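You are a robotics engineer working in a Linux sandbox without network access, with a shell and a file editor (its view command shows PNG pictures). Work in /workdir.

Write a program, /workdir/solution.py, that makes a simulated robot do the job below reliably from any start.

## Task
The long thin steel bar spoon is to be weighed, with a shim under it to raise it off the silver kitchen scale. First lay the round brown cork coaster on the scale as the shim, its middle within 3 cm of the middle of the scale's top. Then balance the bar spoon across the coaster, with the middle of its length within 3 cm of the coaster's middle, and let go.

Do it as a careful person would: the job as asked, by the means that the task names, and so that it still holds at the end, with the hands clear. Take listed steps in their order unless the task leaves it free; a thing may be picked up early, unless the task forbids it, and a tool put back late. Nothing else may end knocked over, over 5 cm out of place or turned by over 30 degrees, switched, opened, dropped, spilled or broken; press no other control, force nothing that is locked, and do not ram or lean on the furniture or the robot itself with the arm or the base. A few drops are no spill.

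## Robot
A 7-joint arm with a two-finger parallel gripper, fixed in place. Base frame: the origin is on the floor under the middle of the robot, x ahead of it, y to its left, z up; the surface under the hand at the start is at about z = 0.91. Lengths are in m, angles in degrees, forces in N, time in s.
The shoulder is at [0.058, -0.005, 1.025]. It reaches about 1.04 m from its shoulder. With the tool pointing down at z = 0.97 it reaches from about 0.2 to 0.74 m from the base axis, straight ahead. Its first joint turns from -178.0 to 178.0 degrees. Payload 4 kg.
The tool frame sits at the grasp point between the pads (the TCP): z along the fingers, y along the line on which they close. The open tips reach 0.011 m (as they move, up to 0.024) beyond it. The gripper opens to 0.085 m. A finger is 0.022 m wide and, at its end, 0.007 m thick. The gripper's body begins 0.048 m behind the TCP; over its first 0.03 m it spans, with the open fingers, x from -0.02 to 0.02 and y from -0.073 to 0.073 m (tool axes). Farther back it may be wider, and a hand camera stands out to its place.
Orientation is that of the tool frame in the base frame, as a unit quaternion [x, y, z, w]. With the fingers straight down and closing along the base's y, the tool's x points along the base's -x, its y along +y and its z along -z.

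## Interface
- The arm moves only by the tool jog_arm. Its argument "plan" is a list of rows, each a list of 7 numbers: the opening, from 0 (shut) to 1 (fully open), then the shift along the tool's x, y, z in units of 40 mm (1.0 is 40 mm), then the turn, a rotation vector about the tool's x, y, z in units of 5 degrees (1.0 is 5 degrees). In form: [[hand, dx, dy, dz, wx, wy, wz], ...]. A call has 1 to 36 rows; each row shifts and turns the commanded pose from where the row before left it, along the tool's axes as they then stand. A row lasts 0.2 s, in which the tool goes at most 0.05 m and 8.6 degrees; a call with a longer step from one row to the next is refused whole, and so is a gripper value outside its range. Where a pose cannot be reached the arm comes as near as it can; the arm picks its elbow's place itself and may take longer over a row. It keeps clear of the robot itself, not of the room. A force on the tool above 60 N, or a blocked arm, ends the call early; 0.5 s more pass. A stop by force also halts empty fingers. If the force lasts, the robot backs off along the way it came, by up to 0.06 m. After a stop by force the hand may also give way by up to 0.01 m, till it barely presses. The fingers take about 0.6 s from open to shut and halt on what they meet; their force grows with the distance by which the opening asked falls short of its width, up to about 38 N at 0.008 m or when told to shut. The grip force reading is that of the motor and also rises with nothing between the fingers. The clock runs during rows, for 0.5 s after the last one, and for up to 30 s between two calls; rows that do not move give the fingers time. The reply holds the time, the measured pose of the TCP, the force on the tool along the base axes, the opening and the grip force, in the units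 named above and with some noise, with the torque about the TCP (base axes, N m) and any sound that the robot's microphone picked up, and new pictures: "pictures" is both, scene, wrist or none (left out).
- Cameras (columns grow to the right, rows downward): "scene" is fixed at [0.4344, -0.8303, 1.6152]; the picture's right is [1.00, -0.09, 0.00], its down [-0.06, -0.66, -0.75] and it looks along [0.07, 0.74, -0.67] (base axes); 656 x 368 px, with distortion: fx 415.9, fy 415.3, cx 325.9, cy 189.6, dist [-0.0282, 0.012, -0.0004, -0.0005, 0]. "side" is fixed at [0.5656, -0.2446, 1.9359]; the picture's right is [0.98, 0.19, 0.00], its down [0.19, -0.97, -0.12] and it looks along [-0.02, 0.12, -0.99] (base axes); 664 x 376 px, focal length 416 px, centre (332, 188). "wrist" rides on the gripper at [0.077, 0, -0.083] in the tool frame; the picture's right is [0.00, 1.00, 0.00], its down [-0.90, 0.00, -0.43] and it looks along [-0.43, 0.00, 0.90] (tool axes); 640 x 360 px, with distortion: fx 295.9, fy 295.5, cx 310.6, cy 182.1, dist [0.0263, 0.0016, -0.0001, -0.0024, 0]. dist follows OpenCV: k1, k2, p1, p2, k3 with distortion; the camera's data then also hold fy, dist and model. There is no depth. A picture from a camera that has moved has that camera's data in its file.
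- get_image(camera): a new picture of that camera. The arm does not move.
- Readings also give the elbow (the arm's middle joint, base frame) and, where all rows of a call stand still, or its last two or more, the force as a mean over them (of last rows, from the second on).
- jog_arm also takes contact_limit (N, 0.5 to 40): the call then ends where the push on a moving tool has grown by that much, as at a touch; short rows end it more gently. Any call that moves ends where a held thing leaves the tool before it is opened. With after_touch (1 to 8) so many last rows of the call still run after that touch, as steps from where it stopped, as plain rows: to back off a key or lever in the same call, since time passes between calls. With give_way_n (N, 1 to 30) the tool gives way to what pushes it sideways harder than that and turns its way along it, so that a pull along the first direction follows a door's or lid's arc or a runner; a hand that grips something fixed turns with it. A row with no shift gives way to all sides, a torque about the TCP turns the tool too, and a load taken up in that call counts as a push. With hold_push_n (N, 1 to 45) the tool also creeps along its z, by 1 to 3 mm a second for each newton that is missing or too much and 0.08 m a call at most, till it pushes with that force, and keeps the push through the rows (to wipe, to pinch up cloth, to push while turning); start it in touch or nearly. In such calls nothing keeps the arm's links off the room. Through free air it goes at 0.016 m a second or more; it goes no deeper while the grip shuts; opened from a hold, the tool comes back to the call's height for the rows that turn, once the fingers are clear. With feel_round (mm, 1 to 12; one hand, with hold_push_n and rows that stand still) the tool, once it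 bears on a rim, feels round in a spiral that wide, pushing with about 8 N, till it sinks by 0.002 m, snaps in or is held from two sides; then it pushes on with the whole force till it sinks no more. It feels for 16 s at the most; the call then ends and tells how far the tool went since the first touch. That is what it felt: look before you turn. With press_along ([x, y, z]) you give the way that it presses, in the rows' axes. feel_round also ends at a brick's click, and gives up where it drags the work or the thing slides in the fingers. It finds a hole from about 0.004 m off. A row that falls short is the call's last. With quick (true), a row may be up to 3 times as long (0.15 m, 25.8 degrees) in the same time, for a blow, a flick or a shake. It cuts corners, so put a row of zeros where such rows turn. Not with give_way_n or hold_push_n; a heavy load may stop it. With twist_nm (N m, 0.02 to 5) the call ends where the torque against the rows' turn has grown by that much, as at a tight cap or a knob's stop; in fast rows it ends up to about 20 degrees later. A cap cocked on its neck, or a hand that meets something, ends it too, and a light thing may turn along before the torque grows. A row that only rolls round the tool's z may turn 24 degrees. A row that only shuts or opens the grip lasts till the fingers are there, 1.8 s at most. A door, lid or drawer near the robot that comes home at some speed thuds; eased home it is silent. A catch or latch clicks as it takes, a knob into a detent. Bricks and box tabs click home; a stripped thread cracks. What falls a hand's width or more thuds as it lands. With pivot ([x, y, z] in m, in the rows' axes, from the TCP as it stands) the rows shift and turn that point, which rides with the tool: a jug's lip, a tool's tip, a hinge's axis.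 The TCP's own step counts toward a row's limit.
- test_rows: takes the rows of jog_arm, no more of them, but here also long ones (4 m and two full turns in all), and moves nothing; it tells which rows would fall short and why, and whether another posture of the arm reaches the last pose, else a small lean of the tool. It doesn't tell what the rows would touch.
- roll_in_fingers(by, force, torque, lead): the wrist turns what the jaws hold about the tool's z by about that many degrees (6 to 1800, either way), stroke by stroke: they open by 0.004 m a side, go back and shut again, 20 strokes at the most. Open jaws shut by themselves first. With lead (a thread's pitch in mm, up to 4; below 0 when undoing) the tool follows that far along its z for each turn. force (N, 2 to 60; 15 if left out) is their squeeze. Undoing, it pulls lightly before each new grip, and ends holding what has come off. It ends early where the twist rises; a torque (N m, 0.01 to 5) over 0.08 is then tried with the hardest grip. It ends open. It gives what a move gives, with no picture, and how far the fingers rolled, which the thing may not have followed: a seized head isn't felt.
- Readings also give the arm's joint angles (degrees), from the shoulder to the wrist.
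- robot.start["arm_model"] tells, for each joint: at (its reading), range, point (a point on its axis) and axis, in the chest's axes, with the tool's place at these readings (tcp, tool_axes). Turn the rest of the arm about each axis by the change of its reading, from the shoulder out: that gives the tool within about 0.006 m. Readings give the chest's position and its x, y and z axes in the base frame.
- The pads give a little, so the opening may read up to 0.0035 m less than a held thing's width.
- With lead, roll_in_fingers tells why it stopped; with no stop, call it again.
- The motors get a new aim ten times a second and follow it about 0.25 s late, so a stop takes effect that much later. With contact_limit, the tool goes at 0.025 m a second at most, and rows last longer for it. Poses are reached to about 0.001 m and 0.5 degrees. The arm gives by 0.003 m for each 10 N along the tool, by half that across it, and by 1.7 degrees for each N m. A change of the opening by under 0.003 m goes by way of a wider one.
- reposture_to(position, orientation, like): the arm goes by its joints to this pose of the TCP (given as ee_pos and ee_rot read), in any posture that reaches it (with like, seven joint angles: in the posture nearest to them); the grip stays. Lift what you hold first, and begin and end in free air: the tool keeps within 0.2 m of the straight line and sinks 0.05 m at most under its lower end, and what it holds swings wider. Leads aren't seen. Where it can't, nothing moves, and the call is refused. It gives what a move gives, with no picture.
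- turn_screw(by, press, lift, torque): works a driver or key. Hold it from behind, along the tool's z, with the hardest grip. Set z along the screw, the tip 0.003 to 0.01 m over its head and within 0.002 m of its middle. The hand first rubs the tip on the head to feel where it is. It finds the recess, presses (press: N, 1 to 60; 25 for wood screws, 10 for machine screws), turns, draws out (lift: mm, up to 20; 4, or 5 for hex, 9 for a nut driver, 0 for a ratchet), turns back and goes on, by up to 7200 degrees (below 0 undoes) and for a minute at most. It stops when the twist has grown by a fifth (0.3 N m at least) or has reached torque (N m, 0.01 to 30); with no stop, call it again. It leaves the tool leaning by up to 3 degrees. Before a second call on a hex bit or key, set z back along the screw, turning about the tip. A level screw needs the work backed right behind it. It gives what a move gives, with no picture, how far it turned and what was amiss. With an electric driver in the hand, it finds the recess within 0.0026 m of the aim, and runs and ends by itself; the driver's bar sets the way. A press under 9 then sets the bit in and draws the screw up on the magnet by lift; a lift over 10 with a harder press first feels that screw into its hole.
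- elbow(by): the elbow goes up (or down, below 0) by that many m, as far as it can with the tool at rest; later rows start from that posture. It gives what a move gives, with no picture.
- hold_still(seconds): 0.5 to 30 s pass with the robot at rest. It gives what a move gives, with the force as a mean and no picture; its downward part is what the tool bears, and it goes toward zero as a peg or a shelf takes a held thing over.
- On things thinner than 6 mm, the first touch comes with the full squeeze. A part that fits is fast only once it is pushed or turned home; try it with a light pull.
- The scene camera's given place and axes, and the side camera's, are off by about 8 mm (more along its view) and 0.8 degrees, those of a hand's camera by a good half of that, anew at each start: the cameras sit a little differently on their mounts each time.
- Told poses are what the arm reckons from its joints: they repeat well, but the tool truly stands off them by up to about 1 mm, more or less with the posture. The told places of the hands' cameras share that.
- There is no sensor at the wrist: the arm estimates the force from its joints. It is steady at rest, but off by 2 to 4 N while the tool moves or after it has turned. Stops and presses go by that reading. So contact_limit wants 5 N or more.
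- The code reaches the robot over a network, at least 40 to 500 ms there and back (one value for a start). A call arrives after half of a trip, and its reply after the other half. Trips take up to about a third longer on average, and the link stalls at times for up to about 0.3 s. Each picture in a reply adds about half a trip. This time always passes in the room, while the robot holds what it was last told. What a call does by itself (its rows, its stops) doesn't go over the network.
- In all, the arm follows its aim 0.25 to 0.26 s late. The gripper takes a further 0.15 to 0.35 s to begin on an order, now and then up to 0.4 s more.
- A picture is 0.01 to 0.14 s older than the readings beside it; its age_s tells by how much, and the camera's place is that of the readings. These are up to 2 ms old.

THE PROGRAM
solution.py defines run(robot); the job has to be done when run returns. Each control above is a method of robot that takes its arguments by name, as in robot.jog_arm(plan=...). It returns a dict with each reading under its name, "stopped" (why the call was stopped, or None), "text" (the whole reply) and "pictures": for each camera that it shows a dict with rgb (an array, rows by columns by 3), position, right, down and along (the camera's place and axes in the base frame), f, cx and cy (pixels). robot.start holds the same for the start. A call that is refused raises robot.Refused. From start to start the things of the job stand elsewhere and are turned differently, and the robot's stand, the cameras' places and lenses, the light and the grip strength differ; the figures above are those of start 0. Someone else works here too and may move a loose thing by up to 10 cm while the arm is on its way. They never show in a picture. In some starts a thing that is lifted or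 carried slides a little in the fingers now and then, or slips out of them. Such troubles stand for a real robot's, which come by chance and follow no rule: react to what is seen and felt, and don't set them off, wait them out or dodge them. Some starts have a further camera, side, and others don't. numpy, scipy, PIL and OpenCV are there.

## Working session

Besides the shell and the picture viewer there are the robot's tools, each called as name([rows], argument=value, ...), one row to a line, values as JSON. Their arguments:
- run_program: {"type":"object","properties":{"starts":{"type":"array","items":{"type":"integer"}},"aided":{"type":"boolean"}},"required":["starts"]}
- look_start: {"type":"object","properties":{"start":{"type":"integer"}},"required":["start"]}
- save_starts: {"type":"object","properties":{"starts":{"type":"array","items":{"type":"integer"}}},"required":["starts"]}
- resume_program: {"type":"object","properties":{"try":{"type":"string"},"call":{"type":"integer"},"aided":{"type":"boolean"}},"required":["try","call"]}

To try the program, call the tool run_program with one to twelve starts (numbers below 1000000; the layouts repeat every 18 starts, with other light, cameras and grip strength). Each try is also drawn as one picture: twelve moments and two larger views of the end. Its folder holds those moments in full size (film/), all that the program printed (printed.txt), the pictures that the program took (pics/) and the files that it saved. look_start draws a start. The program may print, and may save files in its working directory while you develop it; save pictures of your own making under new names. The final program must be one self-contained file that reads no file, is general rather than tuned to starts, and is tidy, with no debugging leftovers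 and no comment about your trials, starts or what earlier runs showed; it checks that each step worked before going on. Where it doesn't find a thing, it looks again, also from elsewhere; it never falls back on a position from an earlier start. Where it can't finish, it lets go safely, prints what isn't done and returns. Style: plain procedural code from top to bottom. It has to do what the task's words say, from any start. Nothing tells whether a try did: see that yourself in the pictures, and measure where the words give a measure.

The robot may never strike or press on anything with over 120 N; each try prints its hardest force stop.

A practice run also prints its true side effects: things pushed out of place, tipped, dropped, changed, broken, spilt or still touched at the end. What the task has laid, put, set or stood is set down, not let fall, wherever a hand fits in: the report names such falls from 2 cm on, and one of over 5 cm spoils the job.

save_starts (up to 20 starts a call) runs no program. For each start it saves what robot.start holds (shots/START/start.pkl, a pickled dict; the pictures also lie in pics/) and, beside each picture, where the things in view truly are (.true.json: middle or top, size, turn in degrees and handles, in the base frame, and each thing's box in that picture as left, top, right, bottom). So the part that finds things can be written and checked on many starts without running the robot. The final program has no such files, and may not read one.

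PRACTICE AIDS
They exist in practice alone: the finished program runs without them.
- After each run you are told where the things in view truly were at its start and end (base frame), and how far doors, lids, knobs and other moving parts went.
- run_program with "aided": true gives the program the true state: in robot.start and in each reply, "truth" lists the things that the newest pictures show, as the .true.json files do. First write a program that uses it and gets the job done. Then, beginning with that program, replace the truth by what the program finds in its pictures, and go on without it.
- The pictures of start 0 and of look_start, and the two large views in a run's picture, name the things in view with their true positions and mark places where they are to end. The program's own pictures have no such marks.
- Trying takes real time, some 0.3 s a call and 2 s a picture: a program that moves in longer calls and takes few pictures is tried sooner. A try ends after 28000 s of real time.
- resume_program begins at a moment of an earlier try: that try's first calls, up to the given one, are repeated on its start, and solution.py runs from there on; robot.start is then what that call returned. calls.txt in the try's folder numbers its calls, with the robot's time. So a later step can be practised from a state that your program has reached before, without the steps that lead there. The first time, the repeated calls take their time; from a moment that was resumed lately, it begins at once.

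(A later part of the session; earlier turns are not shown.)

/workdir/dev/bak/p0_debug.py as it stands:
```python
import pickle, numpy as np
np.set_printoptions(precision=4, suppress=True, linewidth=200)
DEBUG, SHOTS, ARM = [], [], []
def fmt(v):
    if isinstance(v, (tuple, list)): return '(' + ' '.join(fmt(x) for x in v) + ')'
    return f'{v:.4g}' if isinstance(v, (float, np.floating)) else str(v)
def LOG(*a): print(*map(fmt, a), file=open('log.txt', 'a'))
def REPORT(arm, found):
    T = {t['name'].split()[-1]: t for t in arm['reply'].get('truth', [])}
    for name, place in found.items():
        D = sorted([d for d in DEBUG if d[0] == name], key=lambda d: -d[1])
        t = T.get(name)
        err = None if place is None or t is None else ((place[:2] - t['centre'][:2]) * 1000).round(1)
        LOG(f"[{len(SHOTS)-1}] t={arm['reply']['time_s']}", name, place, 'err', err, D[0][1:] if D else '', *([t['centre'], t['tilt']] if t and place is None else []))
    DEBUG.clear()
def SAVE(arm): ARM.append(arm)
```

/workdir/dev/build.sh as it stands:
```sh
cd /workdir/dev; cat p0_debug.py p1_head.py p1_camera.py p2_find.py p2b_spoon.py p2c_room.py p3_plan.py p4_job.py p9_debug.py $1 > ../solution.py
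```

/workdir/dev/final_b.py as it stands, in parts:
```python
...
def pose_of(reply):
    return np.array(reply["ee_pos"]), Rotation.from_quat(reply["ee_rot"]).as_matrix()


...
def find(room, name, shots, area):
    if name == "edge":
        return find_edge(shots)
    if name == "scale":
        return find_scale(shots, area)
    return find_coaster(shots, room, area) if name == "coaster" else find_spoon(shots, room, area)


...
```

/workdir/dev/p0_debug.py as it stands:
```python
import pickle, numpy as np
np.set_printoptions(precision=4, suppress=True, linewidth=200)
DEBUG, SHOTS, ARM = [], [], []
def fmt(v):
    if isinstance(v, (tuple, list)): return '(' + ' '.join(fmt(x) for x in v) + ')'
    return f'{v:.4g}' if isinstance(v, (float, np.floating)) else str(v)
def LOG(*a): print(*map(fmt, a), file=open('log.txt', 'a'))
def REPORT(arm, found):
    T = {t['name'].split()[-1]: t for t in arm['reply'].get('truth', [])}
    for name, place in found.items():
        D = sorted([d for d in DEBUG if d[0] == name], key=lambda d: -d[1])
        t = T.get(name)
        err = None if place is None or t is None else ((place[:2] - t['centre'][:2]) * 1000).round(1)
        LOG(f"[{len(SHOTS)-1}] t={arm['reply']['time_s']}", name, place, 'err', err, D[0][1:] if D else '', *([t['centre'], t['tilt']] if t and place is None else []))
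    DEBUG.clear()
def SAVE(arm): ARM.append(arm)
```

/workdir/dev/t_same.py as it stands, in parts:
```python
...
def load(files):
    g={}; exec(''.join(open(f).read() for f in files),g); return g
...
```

View /workdir/runs/032_start135/film.png

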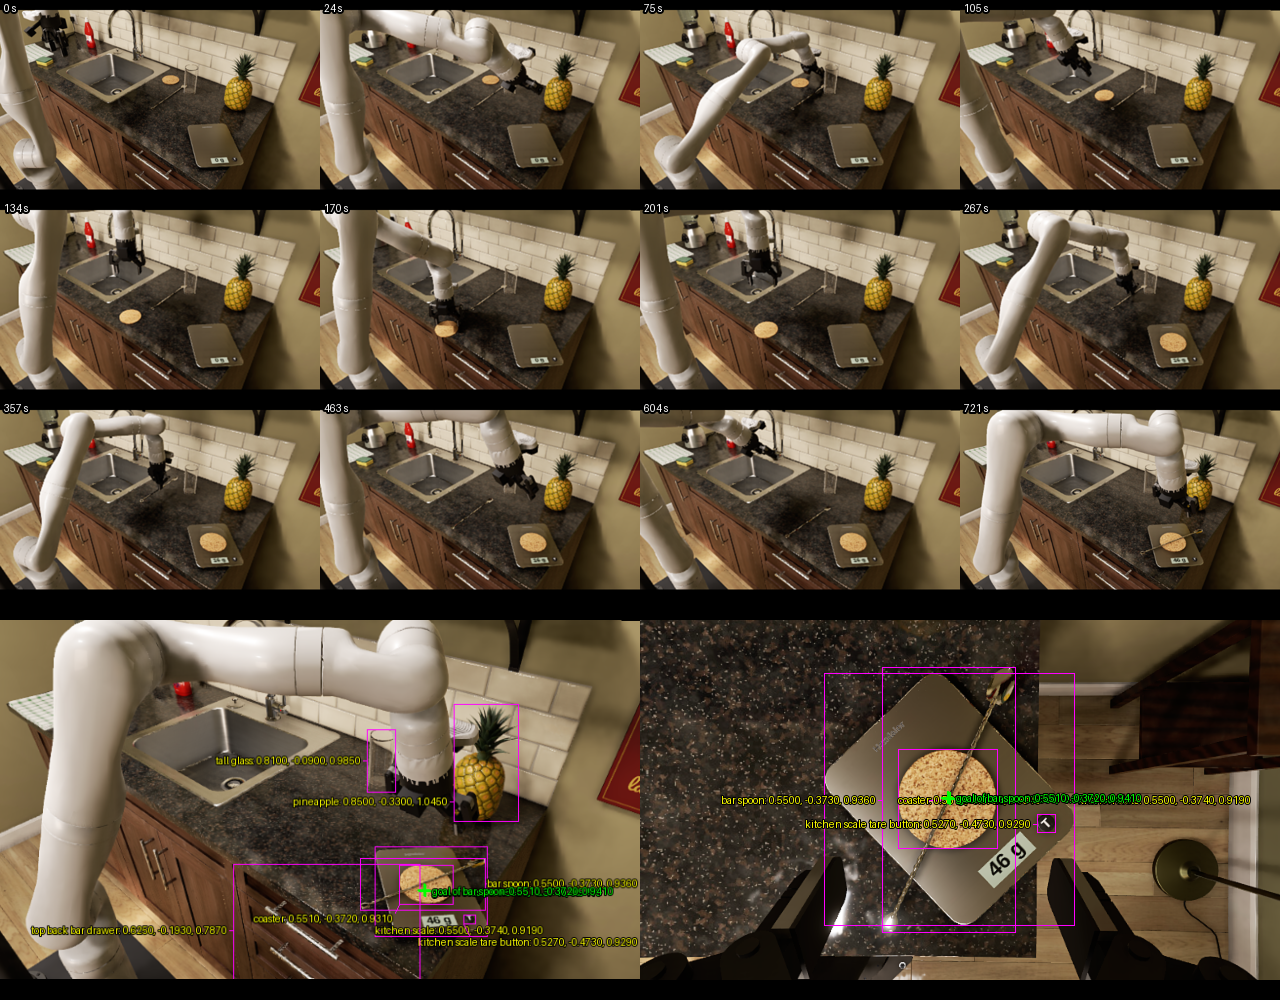

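View /workdir/runs/032_start143/film.png

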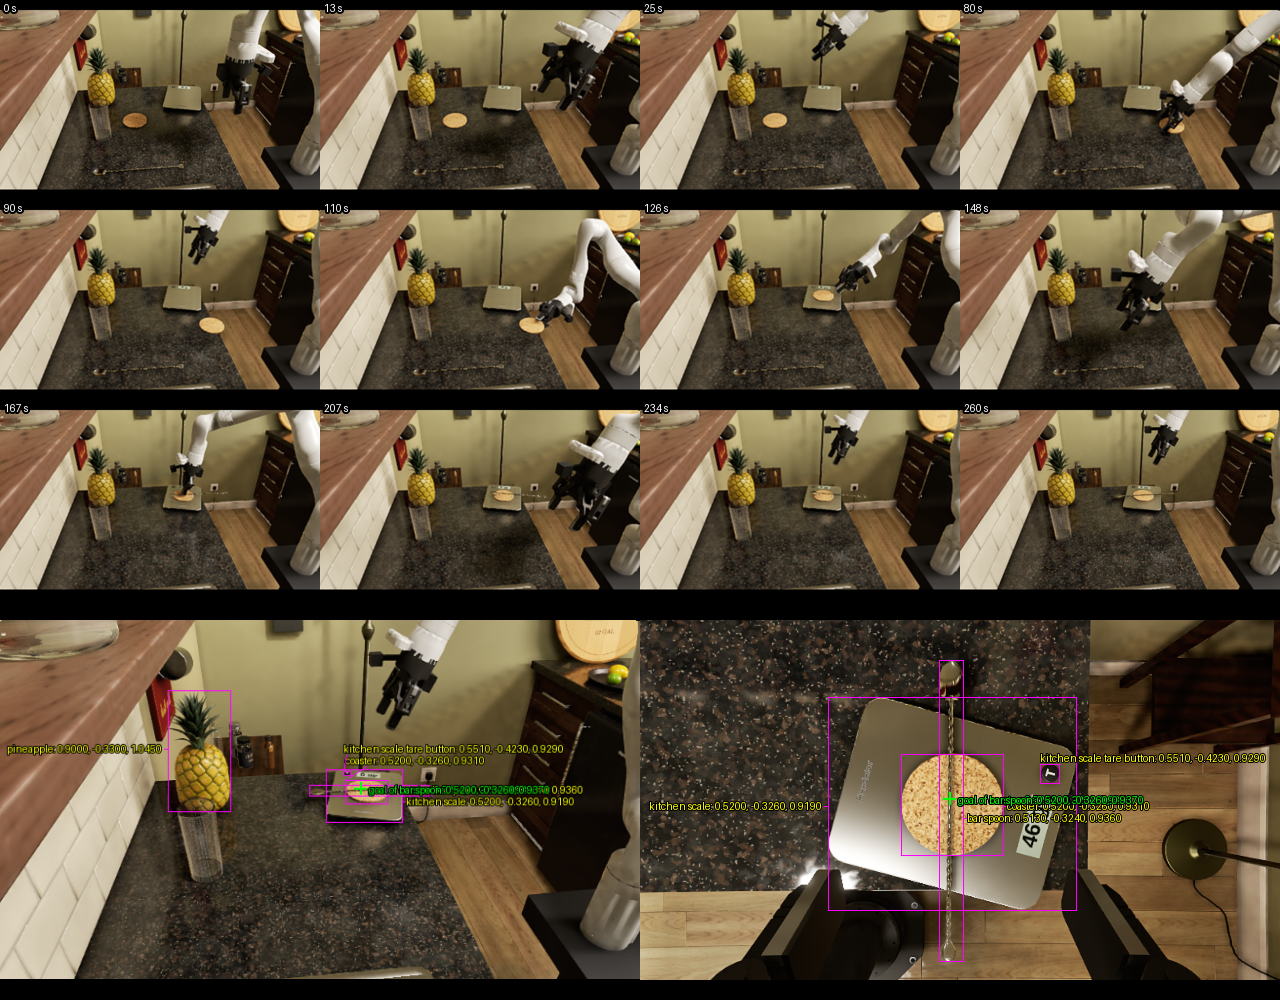

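View /workdir/runs/032_start138/film.png

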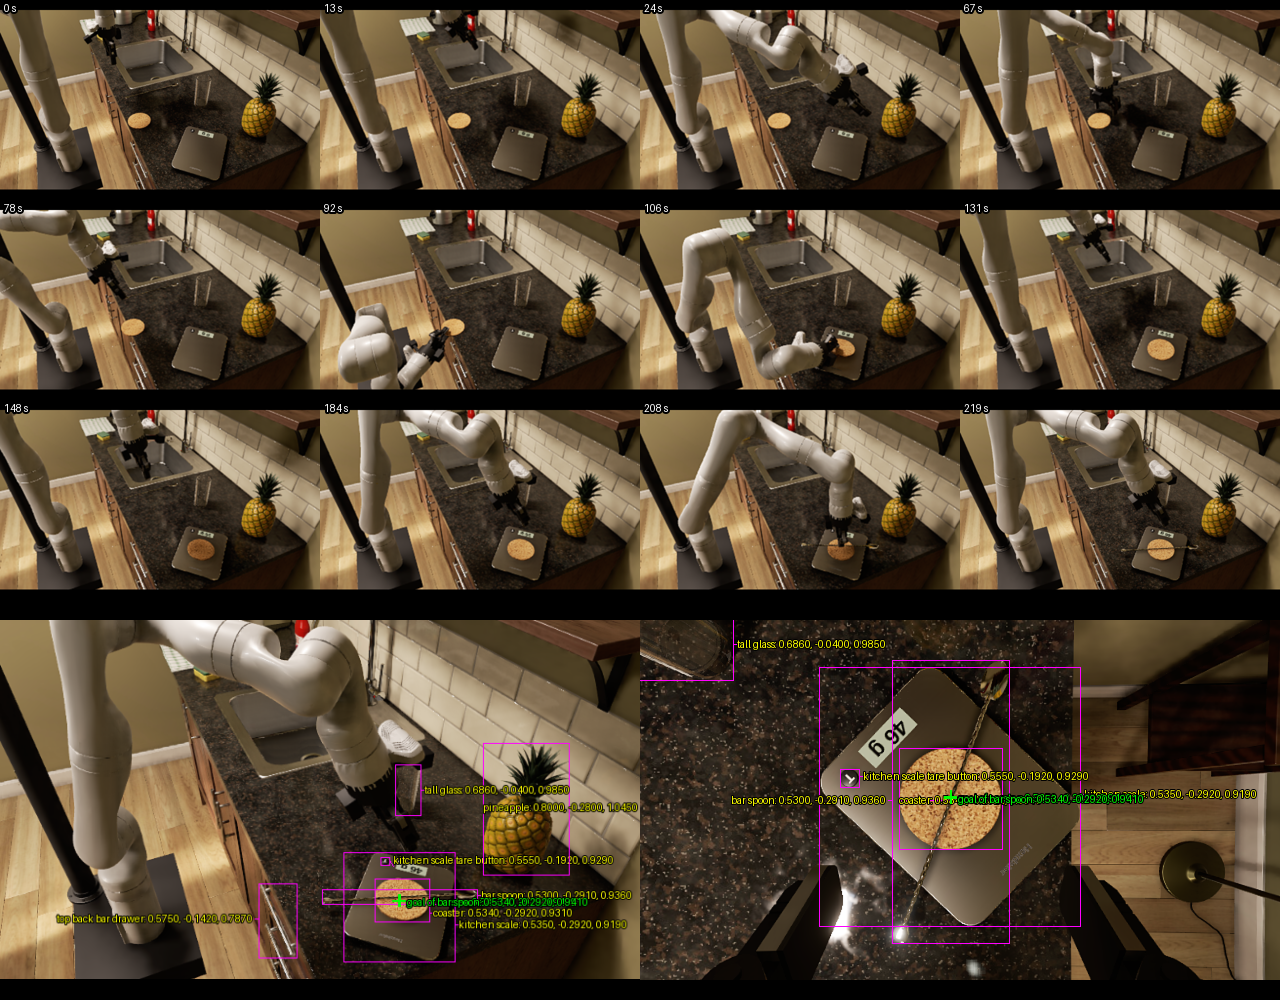

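```bash
cd /workdir; for s in 135 138 143; do cat runs/032_start$s/calls.txt | tr '\n' ';' | sed 's/ s jog_arm//g' | cut -c1-4500; echo; echo; done; ls runs/032_start143/pics | tr '\n' ' '
```

```text
1 6.7 s reposture_to;2 7.5;3 8.4;4 10.6;5 11.4;6 12.9;7 13.8;8 15.3;9 16.1;10 18.2;11 19.1;12 20.4;13 21.3;14 24.0;15 25.6;16 26.9;17 27.8;18 29.3;19 30.1;20 64.0;21 65.6;22 70.2;23 73.1;24 74.5;25 75.4;26 77.1;27 79.1;28 81.1;29 82.8;30 88.2;31 90.5;32 91.9;33 92.8;34 99.4;35 100.3;36 101.5;37 103.2;38 104.2;39 105.1;40 107.5;41 108.5;42 111.2;43 112.6;44 113.5;45 120.2;46 121.2;47 122.1;48 123.1;49 124.4;50 125.4;51 127.1;52 128.2;53 129.8;54 130.9;55 131.7;56 134.5;57 135.5;58 137.8;59 138.8;60 140.3;61 141.3;62 142.2;63 145.4;64 146.5;65 147.3;66 148.4;67 149.6;68 150.7;69 152.3;70 153.4;71 155.7;72 156.7;73 157.6;74 160.4;75 161.5;76 163.7;77 164.8;78 166.2;79 167.3;80 168.1;81 170.4;82 171.4;83 172.3;84 173.3;85 174.6;86 175.6;87 177.3;88 178.3;89 180.6;90 181.7;91 182.5;92 185.3;93 186.3;94 188.6;95 189.6;96 191.1;97 192.1;98 193.0;99 194.6;100 195.6;101 196.5;102 197.5;103 198.8;104 199.8;105 201.5;106 202.5;107 204.4;108 205.4;109 206.3;110 213.9 s reposture_to;111 216.0;112 219.6;113 220.9;114 222.1;115 224.9;116 228.4;117 229.2;118 230.8;119 232.0;120 234.5;121 237.3;122 238.6;123 240.2;124 251.3 s reposture_to;125 253.3;126 254.2;127 260.6;128 262.2;129 264.4;130 266.6;131 268.5;132 269.4;133 270.8;134 272.6;135 274.9;136 276.0;137 277.1;138 278.3;139 279.4;140 281.9 s reposture_to;141 283.4;142 284.3;143 286.9;144 287.8;145 289.3;146 290.2;147 291.7;148 292.6;149 294.8;150 296.4;151 298.0;152 298.8;153 300.8;154 301.6;155 303.3;156 304.2;157 305.7;158 306.6;159 338.5;160 339.3;161 345.4;162 346.3;163 348.4;164 350.7;165 352.6;166 353.4;167 354.7;168 356.8;169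 359.0;170 360.3;171 361.5;172 362.6;173 364.7 s reposture_to;174 366.3;175 367.2;176 369.1;177 369.9;178 371.5;179 372.3;180 373.7;181 374.6;182 376.6;183 377.4;184 378.9;185 379.8;186 382.4;187 384.0;188 385.3;189 386.2;190 387.8;191 388.7;192 415.9;193 416.7;194 422.7;195 423.6;196 425.6;197 427.9;198 429.8;199 430.6;200 432.1;201 433.8;202 436.5;203 437.8;204 439.0;205 441.1 s reposture_to;206 442.8;207 443.6;208 445.7;209 446.6;210 448.1;211 448.9;212 450.4;213 451.2;214 453.4;215 454.2;216 455.6;217 456.4;218 459.1;219 460.7;220 462.0;221 462.9;222 464.4;223 465.3;224 493.1;225 494.0;226 500.3;227 501.9;228 503.9;229 506.1;230 508.1;231 509.1;232 510.3;233 512.1;234 514.8;235 515.9;236 517.1;237 519.4 s reposture_to;238 520.6;239 521.5;240 523.4;241 524.3;242 525.8;243 526.7;244 528.2;245 529.1;246 531.3;247 532.2;248 533.5;249 534.4;250 536.3;251 537.2;252 538.5;253 539.4;254 541.1;255 542.0;256 573.0;257 573.8;258 578.7;259 579.5;260 581.5;261 583.8;262 585.7;263 586.5;264 587.8;265 589.6;266 590.5;267 591.5;268 592.8;269 595.1 s reposture_to;270 596.7;271 597.6;272 599.6;273 600.5;274 602.0;275 602.9;276 604.3;277 605.1;278 607.1;279 608.0;280 609.4;281 610.3;282 612.2;283 613.0;284 614.4;285 615.2;286 616.7;287 617.6;288 629.0;289 629.8;290 634.5;291 635.3;292 636.8;293 639.0;294 641.0;295 641.8;296 643.3;297 645.0;298 645.8;299 646.9;300 648.1;301 650.3 s reposture_to;302 652.0;303 652.8;304 655.5;305 657.1;306 658.6;307 659.5;308 661.1;309 661.9;310 664.2;311 665.1;312 666.4;313 667.2;314 669.2;315 670.0;316 671.4;317 672.2;318 673.8;319 674.6;320 690.0;321 690.9;322 696.1;323 696.9;324 698.9;325 701.1;326 703.0;327 703.9;328 705.1;329 707.0;330 710.3;331 711.2;332 714.1;333 714.9;334 716.2;335 717.4;336 718.9;337 720.3;338 721.2;


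1 7.2 s reposture_to;2 8.0;3 8.8;4 10.6;5 11.4;6 13.0;7 13.8;8 15.3;9 16.1;10 18.2;11 19.0;12 20.2;13 21.0;14 23.6;15 25.2;16 26.4;17 27.2;18 28.8;19 29.6;20 61.6;21 62.4;22 65.1;23 67.3;24 68.7;25 69.5;26 71.8;27 72.6;28 73.8;29 75.4;30 77.2;31 78.1;32 86.1 s reposture_to;33 88.5;34 92.1;35 93.3;36 94.5;37 97.1;38 99.9;39 100.8;40 102.2;41 103.4;42 105.6;43 108.2;44 109.4;45 110.8;46 121.7 s reposture_to;47 123.4;48 124.2;49 131.0;50 131.8;51 133.7;52 135.9;53 137.7;54 138.5;55 139.9;56 141.9;57 142.6;58 143.7;59 144.8;60 148.2 s reposture_to;61 149.7;62 150.5;63 152.4;64 153.2;65 154.7;66 155.5;67 157.1;68 157.8;69 160.1;70 160.9;71 162.2;72 163.0;73 165.0;74 165.8;75 167.8;76 169.3;77 170.8;78 171.6;79 183.6;80 184.4;81 191.4;82 193.0;83 194.9;84 197.1;85 199.0;86 199.8;87 201.0;88 202.8;89 207.8;90 208.6;91 211.3;92 212.1;93 213.4;94 214.7;95 216.1;96 218.0;97 218.8;


1 7.4 s reposture_to;2 8.1;3 8.9;4 10.9;5 11.7;6 13.1;7 13.9;8 15.2;9 16.0;10 18.0;11 18.8;12 20.2;13 20.9;14 23.5;15 25.0;16 26.3;17 27.0;18 28.4;19 29.2;20 62.4;21 63.9;22 66.6;23 68.8;24 70.2;25 71.7;26 79.5;27 80.3;28 81.5;29 83.1;30 84.1;31 84.8;32 90.4;33 92.0;34 104.6 s reposture_to;35 106.5;36 110.1;37 111.3;38 112.5;39 115.0;40 117.6;41 118.4;42 119.6;43 120.8;44 123.1;45 125.9;46 127.1;47 128.6;48 139.5 s reposture_to;49 141.2;50 142.0;51 148.1;52 148.9;53 150.7;54 152.9;55 154.6;56 155.4;57 156.6;58 158.4;59 163.6;60 164.3;61 166.8;62 167.6;63 168.8;64 170.0;65 171.5;66 173.0;67 173.8;68 182.8;69 183.6;70 190.3;71 192.3;72 195.4;73 196.6;74 198.2;75 200.6 s reposture_to;76 202.0;77 202.8;78 204.6;79 205.4;80 206.8;81 207.6;82 209.1;83 209.8;84 212.0;85 212.8;86 214.2;87 214.9;88 216.8;89 217.5;90 218.9;91 219.7;92 221.2;93 221.9;94 234.0;95 234.8;96 238.9;97 239.7;98 241.1;99 243.1;100 244.9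;101 245.9;102 247.0;103 248.6;104 249.9;105 250.7;106 253.1;107 253.8;108 254.8;109 256.0;110 257.4;111 258.7;112 259.5;


000_scene.json 000_scene.png 000_side.json 000_side.png 000_wrist.json 000_wrist.png 004_wrist.json 004_wrist.png 006_wrist.json 006_wrist.png 009_wrist.json 009_wrist.png 011_wrist.json 011_wrist.png 013_wrist.json 013_wrist.png 016_wrist.json 016_wrist.png 018_wrist.json 018_wrist.png 021_wrist.json 021_wrist.png 023_wrist.json 023_wrist.png 026_wrist.json 026_wrist.png 031_wrist.json 031_wrist.png 038_wrist.json 038_wrist.png 042_wrist.json 042_wrist.png 053_wrist.json 053_wrist.png 064_wrist.json 064_wrist.png 067_wrist.json 067_wrist.png 076_wrist.json 076_wrist.png 084_wrist.json 084_wrist.png 087_wrist.json 087_wrist.png 096_wrist.json 096_wrist.png 098_wrist.json 098_wrist.png 101_wrist.json 101_wrist.png 103_wrist.json 103_wrist.png 105_wrist.json 105_wrist.png 107_wrist.json 107_wrist.png 109_wrist.json 109_wrist.png 112_wrist.json 112_wrist.png 114_wrist.json 114_wrist.png 117_wrist.json 117_wrist.png 119_wrist.json 119_wrist.png 128_wrist.json 128_wrist.png 135_wrist.json 135_wrist.png 
```

```bash
cd /workdir; python - <<'E'
from PIL import Image, ImageDraw
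import glob,json,os
def mont(run,ids,out,cols=2):
    ims=[]
    for k in ids:
        f=f'runs/{run}/pics/{k:03d}_wrist.png'; im=Image.open(f).convert('RGB'); j=json.load(open(f[:-3]+'json'))
        ImageDraw.Draw(im).text((4,4),f"{k} {[round(v,3) for v in j['position']]}",fill=(0,255,0)); ims.append(im)
    w,h=ims[0].size; M=Image.new('RGB',(w*cols,h*((len(ims)+cols-1)//cols)))
    for i,im in enumerate(ims): M.paste(im,(w*(i%cols),h*(i//cols)))
    M.save(out)
mont('032_start143',[67,76,84,87,119,128],'dev/m.png')
print(sorted(int(os.path.basename(f)[:3]) for f in glob.glob('runs/032_start135/pics/*wrist.png')))
print(sorted(int(os.path.basename(f)[:3]) for f in glob.glob('runs/032_start143/pics/*wrist.png')))
E
```

```text
[0, 4, 6, 9, 11, 14, 16, 19, 21, 24, 27, 32, 38, 43, 50, 57, 70, 78, 91, 99, 112, 120, 132, 142, 152, 154, 170, 172, 174, 176, 178, 181, 183, 185, 187, 190, 192, 206, 208, 210, 212, 215, 217, 219, 221, 223, 226, 228, 241, 243, 245, 247, 249, 251, 253, 255, 258, 261, 263, 276, 278, 280, 282, 284, 286, 288, 290, 292, 295, 297, 309, 311, 313, 316, 318, 320, 322, 324, 326, 328, 330, 343, 345, 347, 349, 351, 353, 355, 358, 360, 362, 364, 373, 380]
[0, 4, 6, 9, 11, 13, 16, 18, 21, 23, 26, 31, 38, 42, 53, 64, 67, 76, 84, 87, 96, 98, 101, 103, 105, 107, 109, 112, 114, 117, 119, 128, 135]
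```

View /workdir/dev/m.png

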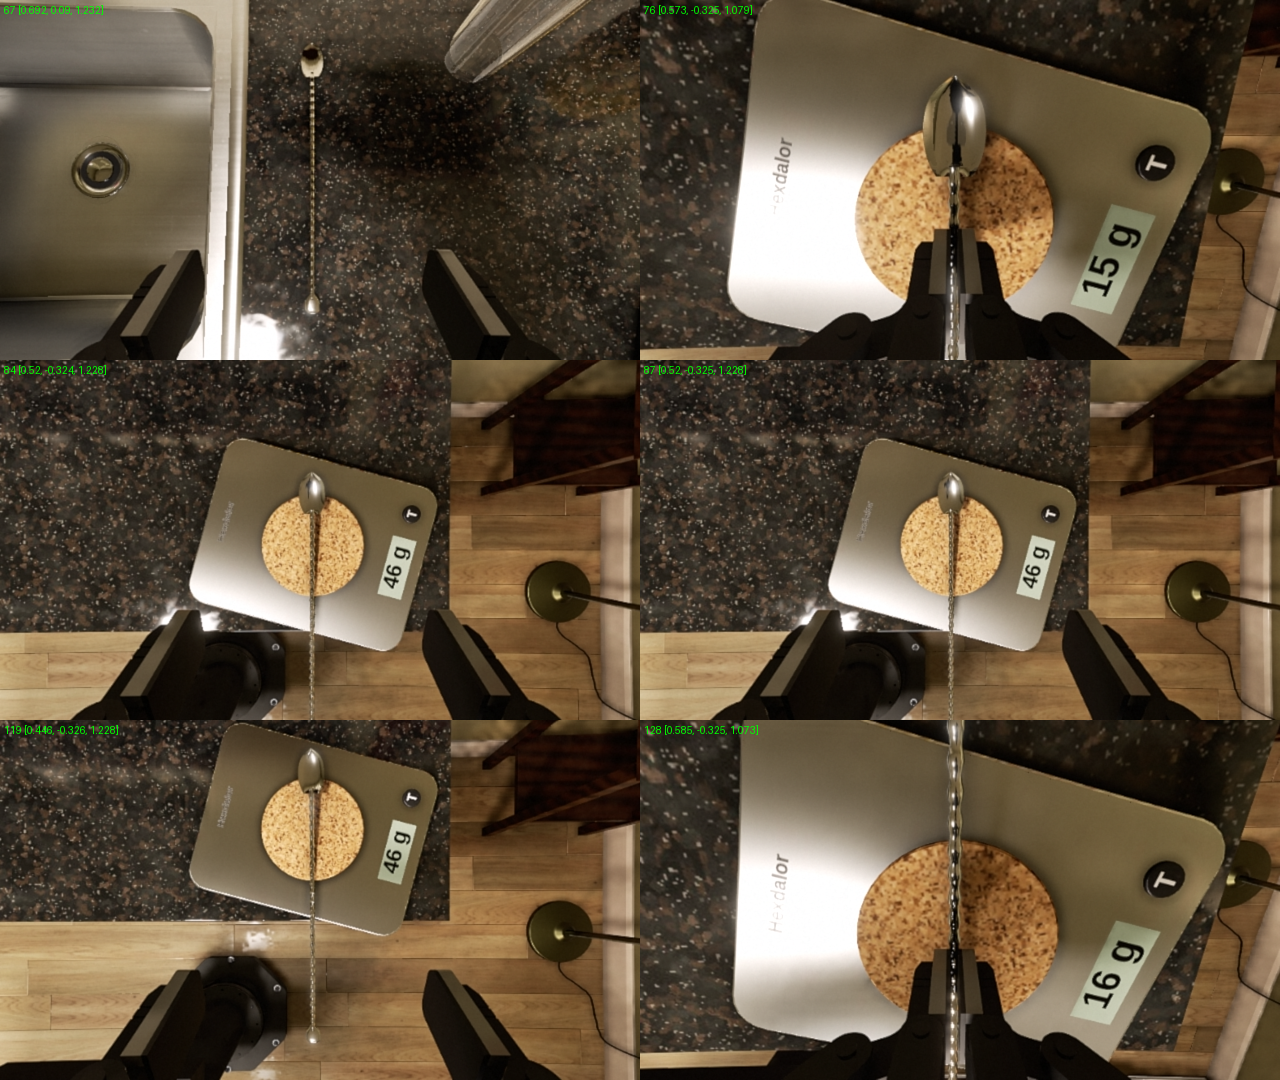

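```bash
cd /workdir; cat > dev/picmont.py <<'E'
import sys,json
from PIL import Image, ImageDraw
run,cols,scale=sys.argv[1],int(sys.argv[2]),float(sys.argv[3]); ims=[]
for k in map(int,sys.argv[4:]):
    f=f'/workdir/runs/{run}/pics/{k:03d}_wrist.png'; im=Image.open(f).convert('RGB'); j=json.load(open(f[:-3]+'json'))
    im=im.resize((int(im.width*scale),int(im.height*scale)))
    ImageDraw.Draw(im).text((4,4),f"{k} {[round(v,3) for v in j['position']]}",fill=(0,255,0)); ims.append(im)
w,h=ims[0].size; M=Image.new('RGB',(w*cols,h*((len(ims)+cols-1)//cols)))
for i,im in enumerate(ims): M.paste(im,(w*(i%cols),h*(i//cols)))
M.save('/workdir/dev/m.png')
E
python dev/picmont.py 032_start135 3 0.7 24 27 32 38 43 50 57 70 78 91 99 112 120 132 142
```

```text
(no output)
```

View /workdir/dev/m.png

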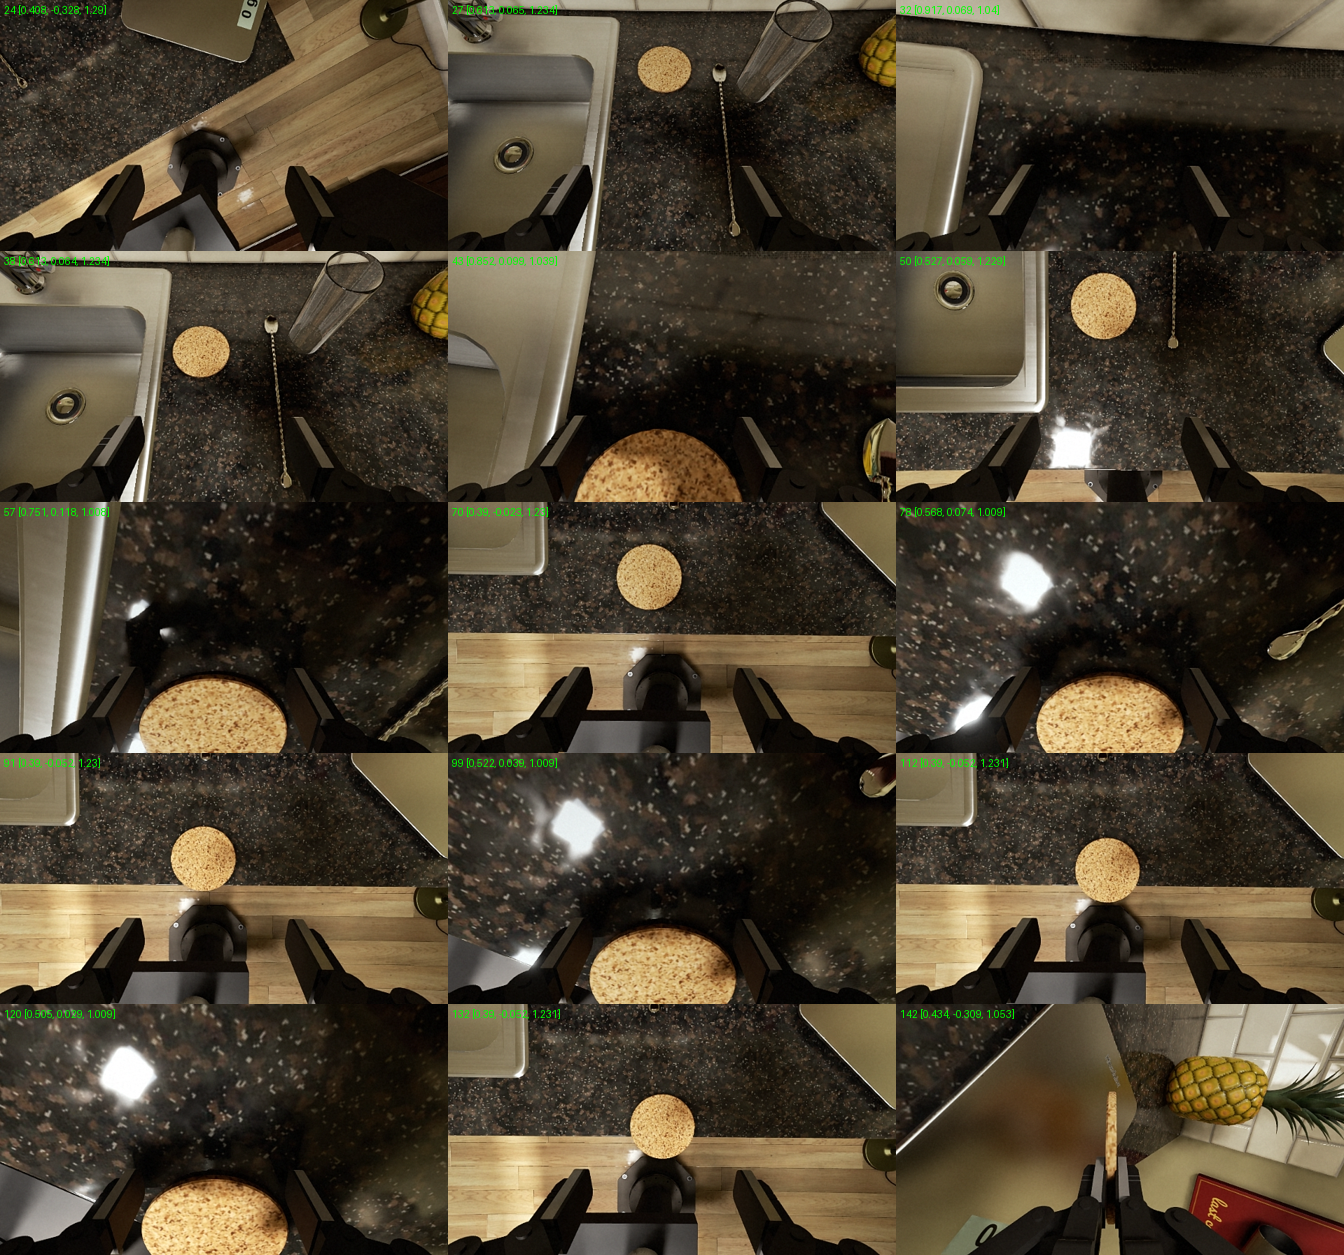

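```bash
cd /workdir/dev; cat > x_aim.py <<'E'
_jog = jog
def jog(arm, rows, **options):
    r = _jog(arm, rows, **options)
    p, R = pose_of(arm["reply"]); e = (p - arm["aim"][0]) * 1000
    a = Rotation.from_matrix(R @ arm["aim"][1].T).as_rotvec(degrees=True)
    txt = arm["reply"]["text"]
    LOG('JOG', arm["reply"]["time_s"], len(rows), p, 'err', e.round(1), a.round(2), txt[txt.find('chest axes'):].split(']]', 1)[-1].replace('\n', ' ')[:260])
    return r
def lay_coaster(arm, room):
    raise SystemExit
_run2 = run
def run(robot):
    try: _run2(robot)
    except SystemExit: pass
E
sh build.sh x_aim.py
```

```text
(no output)
```

run_program(starts=[135,128], aided=true)

```text
start 135: the program ran to its end; ended at 166 s after 77 calls; force stops 0; side effects: none; picture: runs/033_start135/film.png
truly, at the start (base frame, m): coaster middle [0.85, 0.068, 0.913], turned -180.0 degrees; kitchen scale middle [0.55, -0.374, 0.919], turned -46.0 degrees; bar spoon middle [0.715, -0.033, 0.914], turned 0.0 degrees
truly, at the end (base frame, m): coaster middle [0.394, -0.046, 0.913], turned 171.0 degrees; kitchen scale middle [0.55, -0.374, 0.919], turned -46.0 degrees; bar spoon middle [0.715, -0.033, 0.914], turned 0.0 degrees
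truly, parts that move: tap spout turns from 0 (shut) to 60 (open) degrees: 0 at the start, 0 to 0 on the way, 0 at the end; top back bar drawer slides from 0 (shut) to 475 (open) mm: 0 at the start, 0 to 0 on the way, 0 at the end; kitchen scale tare button slides from 0 (shut) to 2 (open) mm: -0 at the start, -0 to -0 on the way, -0 at the end; tap lever turns from 0 (shut) to 40 (open) degrees: 0 at the start, 0 to 0 on the way, 0 at the end; second back bar drawer slides from 0 (shut) to 475 (open) mm: 0 at the start, 0 to 0 on the way, 0 at the end

start 128: the program ran to its end; ended at 96 s after 33 calls; force stops 0; side effects: none; picture: runs/033_start128/film.png
truly, at the start (base frame, m): coaster middle [0.626, -0.099, 0.913], turned 76.0 degrees; kitchen scale middle [0.545, -0.301, 0.919], turned -65.0 degrees; bar spoon middle [0.494, 0.092, 0.914], turned 0.0 degrees; tall glass middle [0.77, -0.005, 0.985], turned -90.0 degrees
truly, at the end (base frame, m): coaster middle [0.391, -0.061, 0.913], turned 81.0 degrees; kitchen scale middle [0.545, -0.301, 0.919], turned -65.0 degrees; bar spoon middle [0.494, 0.092, 0.914], turned 0.0 degrees; kitchen scale tare button middle [0.491, -0.388, 0.929], slid to -0.0 (shut 0.0, open 0.002); tall glass middle [0.77, -0.005, 0.985], turned -90.0 degrees; top back bar drawer middle [0.625, -0.193, 0.787], slid to 0.0 (shut 0.0, open 0.475)
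truly, parts that move: kitchen scale tare button slides from 0 (shut) to 2 (open) mm: -0 at the start, -0 to -0 on the way, -0 at the end; tap spout turns from 0 (shut) to 60 (open) degrees: 0 at the start, 0 to 0 on the way, 0 at the end; top back bar drawer slides from 0 (shut) to 475 (open) mm: 0 at the start, 0 to 0 on the way, 0 at the end; second back bar drawer slides from 0 (shut) to 475 (open) mm: 0 at the start, 0 to 0 on the way, 0 at the end; third back bar drawer slides from 0 (shut) to 475 (open) mm: 0 at the start, 0 to 0 on the way, 0 at the end
```

```bash
cd /workdir; cut -c1-330 runs/033_start135/log.txt | sed -n 17,110p
```

```text
JOG 28.1 4 [ 0.3599 -0.3002  1.1909] err [-0.1 -0.2  0.9] [-0.02 -0.26  0.12] 
JOG 28.9 1 [ 0.3601 -0.3003  1.1901] err [ 0.1 -0.3  0.1] [ 0.03 -0.04  0.22] 
[8] t=28.9 edge [0.3785 0.001 ] err None (1 0.97)
[8] t=28.9 scale [  0.5498  -0.3751 134.2454] err [-0.2 -1.1] (0.71 [  0.5498  -0.3751 134.2454] 0.71 1 1)
[8] t=28.9 coaster [0.8495 0.0663] err [-0.5 -1.7] (0.79 [0.8495 0.0663] 0.916 1 0.27 1 0.91)
[8] t=28.9 spoon [ 0.7139 -0.0341  0.0414  0.913 ] err [-1.1 -1.1] (0.6 [ 0.714 -0.034  0.562] 0.913)
posts ([ 0.8085 -0.091 ] [ 0.8385 -0.325 ])
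JOG 62.8 12 [0.6188 0.0646 1.1208] err [ 0.3 -1.7  0.8] [ 0.24  0.35 -0.27] 
JOG 64.4 1 [0.6189 0.0656 1.1194] err [ 0.4 -0.7 -0.6] [ 0.19  0.35 -0.17] 
[9] t=64.4 coaster [0.8493 0.0664] err [-0.7 -1.6] (0.89 [0.8493 0.0664] 0.916 1 0.18 1 0.98)
slide [0.8493 0.0664] [0.5285 0.04  ] 4.697 32 0.007918
JOG 69.6 3 [0.7359 0.0705 1.1199] err [-0.2  0.3 -0.1] [ 0.11  0.18 -0.13] 
JOG 72.5 11 [0.8957 0.0703 0.9425] err [-0.4  0.1  0.1] [ 0.15  0.07 -0.24] 
JOG 73.9 4 [0.896  0.0695 0.9273] err [-0.1 -0.7 -0.1] [ 0.15  0.07 -0.24] 
JOG 74.8 1 [0.8959 0.0696 0.9273] err [-0.2 -0.6 -0.1] [ 0.15  0.07 -0.24] 
[10] t=74.8 coaster [0.8495 0.0663] err [-0.5 -1.7] (1 [0.8495 0.0663] 0.916 1 -0 0.22 1)
JOG 82.6 34 [0.5589 0.0425 0.929 ] err [-1.5 -0.1  1.6] [ 0.16 -0.07 -0.24] 
JOG 83.4 1 [0.5652 0.0428 0.9293] err [-1.2 -0.3  1.9] [ 0.15  0.07 -0.24] 
JOG 84.7 3 [0.5649 0.0434 0.9595] err [-1.5  0.3  2.1] [ 0.15  0.07 -0.24] 
JOG 86.3 5 [0.5654 0.0428 1.1221] err [-1.  -0.3  2.1] [ 0.15  0.07 -0.24] 
JOG 87.4 2 [0.4919 0.0394 1.1225] err [-1.6 -0.6  2.5] [-0.11 -0.29 -0.02] 
JOG 88.5 2 [0.4926 0.0398 1.1217] err [-0.9 -0.2  1.7] [-0.22  0.04 -0.05] 
JOG 89.3 1 [0.4925 0.0398 1.1217] err [-1.  -0.2  1.7] [-0.22  0.04 -0.05] 
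[11] t=89.3 coaster [0.6223 0.0528] err [-0.7 -1.2] (0.97 [0.6223 0.0528] 0.916 1 0.06 1 1)
slide [0.6223 0.0528] [0.393 0.01 ] 10.58 0 0.0163
JOG 91.9 4 [0.592  0.062  1.1223] err [-1.5 -0.4  2.3] [ 0.24 -0.09 -0.37] 
JOG 94.4 9 [0.6724 0.0629 0.9397] err [-1.1  0.5  1.5] [ 0.11  0.01 -0.02] 
JOG 95.8 4 [0.6719 0.0626 0.9238] err [-1.6  0.2  0.6] [ 0.1   0.12 -0.02] 
JOG 96.7 1 [0.6719 0.0627 0.9243] err [-1.6  0.3  1.1] [ 0.11  0.01 -0.02] 
[12] t=96.7 coaster [0.6226 0.0533] err [-0.4 -0.7] (1 [0.6226 0.0533] 0.916 1 0 0.22 1)
JOG 102.8 25 [0.429  0.0177 0.9256] err [-0.5  0.9  2.4] [ 0.46  0.04 -0.14] 
JOG 103.6 1 [0.4327 0.0182 0.9255] err [-2.7  0.3  2.3] [0.44 0.27 0.09] 
JOG 104.7 2 [0.4334 0.0184 0.9256] err [-2.   0.5  2.4] [0.33 0.15 0.09] 
JOG 105.9 3 [0.4344 0.0182 0.9545] err [-1.   0.3  1.3] [ 0.11  0.01 -0.02] 
JOG 107.6 5 [0.4347 0.0173 1.1211] err [-0.7 -0.6  1.1] [ 0.12 -0.1  -0.14] 
JOG 109 4 [0.3573 0.0099 1.1209] err [-0.7 -0.1  0.9] [ 0.16 -0.07 -0.2 ] 
JOG 109.9 1 [0.3573 0.0099 1.1212] err [-0.7 -0.1  1.2] [ 0.05  0.04 -0.22] 
[13] t=109.9 coaster [0.4563 0.0266] err [-0.7 -1.4] (0.95 [0.4563 0.0266] 0.916 1 0.11 1 1)
slide [0.4563 0.0266] [ 0.393 -0.05 ] 50.41 0 0.0606
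JOG 112.9 7 [0.4897 0.0667 1.1215] err [ 0.1 -0.1  1.5] [ 0.31  0.15 -0.25] 
JOG 115.2 8 [0.4882 0.0669 0.9396] err [-1.4  0.1  1.4] [ 0.31  0.15 -0.25] 
JOG 116.6 4 [0.4886 0.0671 0.9247] err [-1.   0.3  1.5] [ 0.31  0.15 -0.25] 
JOG 117.5 1 [0.4885 0.0671 0.9245] err [-1.1  0.3  1.3] [ 0.31  0.15 -0.25] 
[14] t=117.5 coaster [0.4567 0.0267] err [-0.3 -1.3] (1 [0.4567 0.0267] 0.916 1 0 0.22 1)
JOG 121.1 12 [ 0.4154 -0.0211  0.9266] err [-1.2  0.3  3.4] [ 0.2  -0.16 -0.09] 
JOG 122.1 2 [ 0.4154 -0.021   0.9265] err [-1.2  0.4  3.3] [ 0.05 -0.1  -0.09] 
JOG 123 1 [ 0.4181 -0.0185  0.9264] err [-2.3 -1.7  3.2] [-0.05  0.1  -0.35] 
JOG 124 2 [ 0.4181 -0.0185  0.9264] err [-2.3 -1.7  3.2] [-0.05  0.1  -0.35] 
JOG 125.2 3 [ 0.4194 -0.0165  0.9542] err [-1.   0.3  1. ] [ 0.31  0.15 -0.25] 
JOG 126.9 5 [ 0.4196 -0.0165  1.1214] err [-0.8  0.3  1.4] [ 0.26 -0.01 -0.25] 
JOG 129.4 7 [ 0.3576 -0.0496  1.1211] err [-0.4  0.4  1.1] [0.11 0.04 0.02] 
JOG 130.2 1 [ 0.3575 -0.0494  1.1215] err [-0.5  0.6  1.5] [0.11 0.04 0.02] 
[15] t=130.2 coaster [ 0.4149 -0.0218] err [-0.1 -1.8] (0.86 [ 0.4149 -0.0218] 0.916 1 0.24 1 0.98)
slide [ 0.4149 -0.0218] [ 0.393 -0.05 ] 52.18 0 0.07638
JOG 133.7 8 [0.4463 0.0198 1.1223] err [-0.5  0.4  2.3] [ 0.    0.   -0.23] 
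JOG 136 8 [0.4464 0.0205 0.9399] err [-0.4  1.1  1.7] [-0.05  0.1  -0.23] 
JOG 137.4 4 [0.4466 0.0202 0.9251] err [-0.2  0.8  1.9] [-0.05  0.1  -0.23] 
JOG 138.3 1 [0.4466 0.0202 0.9251] err [-0.2  0.8  1.9] [ 0.    0.   -0.23] 
[16] t=138.3 coaster [ 0.4153 -0.0214] err [ 0.3 -1.4] (1 [ 0.4153 -0.0214] 0.916 1 0 0.22 1)
JOG 140.6 6 [ 0.4156 -0.0196  0.9262] err [-0.1  1.1  3. ] [ 0.    0.   -0.23] 
JOG 141.6 2 [ 0.4156 -0.0197  0.9262] err [-0.1  1.   3. ] [-0.05  0.1  -0.23] 
JOG 142.5 1 [ 0.4183 -0.0162  0.9263] err [-1.1 -0.2  3.1] [-0.2   0.16 -0.33] 
JOG 143.5 2 [ 0.4184 -0.0161  0.9263] err [-1.  -0.1  3.1] [-0.2   0.16 -0.23] 
JOG 144.8 3 [ 0.4191 -0.015   0.9553] err [-0.3  1.   2.1] [ 0.    0.   -0.23] 
JOG 146.4 5 [ 0.4193 -0.0148  1.1218] err [-0.1  1.2  1.8] [ 0.05 -0.1  -0.08] 
JOG 148.7 8 [ 0.3575 -0.0486  1.1211] err [-0.5  1.4  1.1] [0.22 0.18 0.05] 
JOG 149.5 1 [ 0.3577 -0.0487  1.1212] err [-0.3  1.3  1.2] [ 0.25  0.18 -0.06] 
[17] t=149.5 coaster [ 0.399  -0.0417] err [-0.  -1.7] (0.88 [ 0.399  -0.0417] 0.916 1 0.19 1 0.98)
slide [ 0.399  -0.0417] [ 0.393 -0.05 ] 54.13 0 0.08799
JOG 153 8 [0.4294 0.0014 1.1215] err [-0.1  0.9  1.5] [0.1  0.05 0.12] 
JOG 155.2 8 [0.4286 0.0019 0.9399] err [-0.9  1.4  1.7] [0.15 0.21 0.02] 
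JOG 156.6 4 [0.4282 0.0023 0.9244] err [-1.3  1.8  1.2] [0.1  0.05 0.02] 
JOG 157.5 1 [0.4284 0.0022 0.9248] err [-1.1  1.7  1.6] [0.1  0.05 0.02] 
[18] t=157.5 coaster [ 0.3991 -0.0417] err [ 0.1 -1.7] (1 [ 0.3991 -0.0417] 0.916 1 0 0.24 1)
JOG 159.1 3 [ 0.414  -0.0188  0.9255] err [-0.7  1.1  2.3] [ 0.1   0.05 -0.03] 
JOG 160 1 [ 0.4171 -0.0139  0.9253] err [-1.1  1.2  2.1] [0.1  0.05 0.12] 
JOG 161.2 3 [ 0.4173 -0.0133  0.9552] err [-0.9  1.8  2. ] [ 0.05 -0.1   0.12] 
JOG 162.9 5 [ 0.4169 -0.0144  1.1226] err [-1.3  0.7  2.6] [ 0.21 -0.15  0.12] 
JOG 165.1 8 [ 0.3577 -0.0493  1.122 ] err [-0.3  0.7  2. ] [ 0.14 -0.07 -0.09] 
JOG 166 1 [ 0.3578 -0.0491  1.1221] err [-0.2  0.9  2.1] [ 0.2  -0.07  0.16] 
[19] t=166.0 coaster [ 0.3935 -0.0479] err [-0.5 -1.9] (0.87 [ 0.3935 -0.0479] 0.916 1 0.21 1 0.98)
```

```bash
cd /workdir; cut -c1-330 runs/033_start128/log.txt | sed -n 17,60p
```

```text
JOG 31.4 4 [ 0.3594 -0.3003  1.1907] err [-0.6 -0.3  0.7] [ 0.02 -0.15  0.01] 
JOG 32.3 1 [ 0.3596 -0.2999  1.1903] err [-0.4  0.1  0.3] [0.07 0.07 0.11] 
[8] t=32.3 edge [0.3779 0.0006] err None (1 0.96)
[8] t=32.3 scale [  0.5443  -0.3024 115.3314] err [-0.7 -1.4] (0.71 [  0.5443  -0.3024 115.3314] 0.71 1 1)
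[8] t=32.3 coaster [ 0.6251 -0.1008] err [-0.9 -1.8] (0.98 [ 0.6251 -0.1008] 0.916 1 0.05 1 1)
[8] t=32.3 spoon [0.492  0.09   0.1042 0.913 ] err [-2. -2.] (0.53 [0.492 0.09  0.104] 0.913)
posts ([ 0.7689 -0.007 ] [ 0.8329 -0.325 ])
JOG 64.6 8 [ 0.5905 -0.1008  1.1195] err [ 0.4 -0.  -0.5] [-0.11  0.29 -0.02] 
JOG 65.4 1 [ 0.5907 -0.1012  1.1201] err [ 0.6 -0.4  0.1] [ 0.02  0.18 -0.11] 
[9] t=65.4 coaster [ 0.6253 -0.1009] err [-0.7 -1.9] (0.99 [ 0.6253 -0.1009] 0.916 1 0.02 1 1)
[9] t=65.4 scale None err None (0.44 [ 0.5563 -0.2684 25.1724] 0.56 0.76 0.78) (0.545 -0.301 0.919) 0
JOG 71.5 6 [ 0.5091 -0.303   1.1201] err [-0.2 -0.6  0.1] [0.22 0.04 0.05] 
JOG 72.4 1 [ 0.5091 -0.3025  1.1201] err [-0.2 -0.1  0.1] [ 0.02  0.18 -0.11] 
[10] t=72.4 scale [  0.5449  -0.3026 115.3555] err [-0.1 -1.6] (0.69 [  0.5449  -0.3026 115.3555] 0.69 0.95 1)
slide [ 0.6253 -0.1009] [ 0.3924 -0.06  ] -9.963 0 0.02242
JOG 78.1 6 [ 0.5974 -0.1108  1.1199] err [ 0.8 -0.9 -0.1] [-0.09  0.24  0.21] 
JOG 81.3 9 [ 0.6762 -0.1106  0.9377] err [-0.4 -0.7 -0.5] [-0.09  0.24  0.21] 
JOG 82.8 4 [ 0.6763 -0.1108  0.9228] err [-0.3 -0.9 -0.4] [-0.08  0.35  0.21] 
JOG 83.6 1 [ 0.6763 -0.111   0.9233] err [-0.3 -1.1  0.1] [-0.09  0.24  0.21] 
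[11] t=83.6 coaster [ 0.6254 -0.1006] err [-0.6 -1.6] (1 [ 0.6254 -0.1006] 0.916 1 0 0.23 1)
JOG 89.8 26 [ 0.427  -0.0662  0.9232] err [-1.9  0.2  0. ] [-0.22  0.13  0.21] 
JOG 90.7 1 [ 0.4332 -0.0678  0.9235] err [-1.7 -0.3  0.3] [-0.08  0.35  0.21] 
JOG 92.1 3 [ 0.4332 -0.0682  0.9536] err [-1.7 -0.7  0.4] [-0.09  0.24  0.21] 
JOG 93.8 5 [ 0.4335 -0.0681  1.1204] err [-1.4 -0.6  0.4] [-0.22  0.13  0.21] 
JOG 95.2 4 [ 0.356  -0.0602  1.1199] err [-1.4 -0.2 -0.1] [-0.14  0.29  0.09] 
JOG 96.1 1 [ 0.356  -0.0604  1.1203] err [-1.4 -0.4  0.3] [-0.11  0.18 -0.02] 
[12] t=96.1 coaster [ 0.3905 -0.0622] err [-0.5 -1.2] (0.92 [ 0.3905 -0.0622] 0.916 1 0.12 1 0.98)
```

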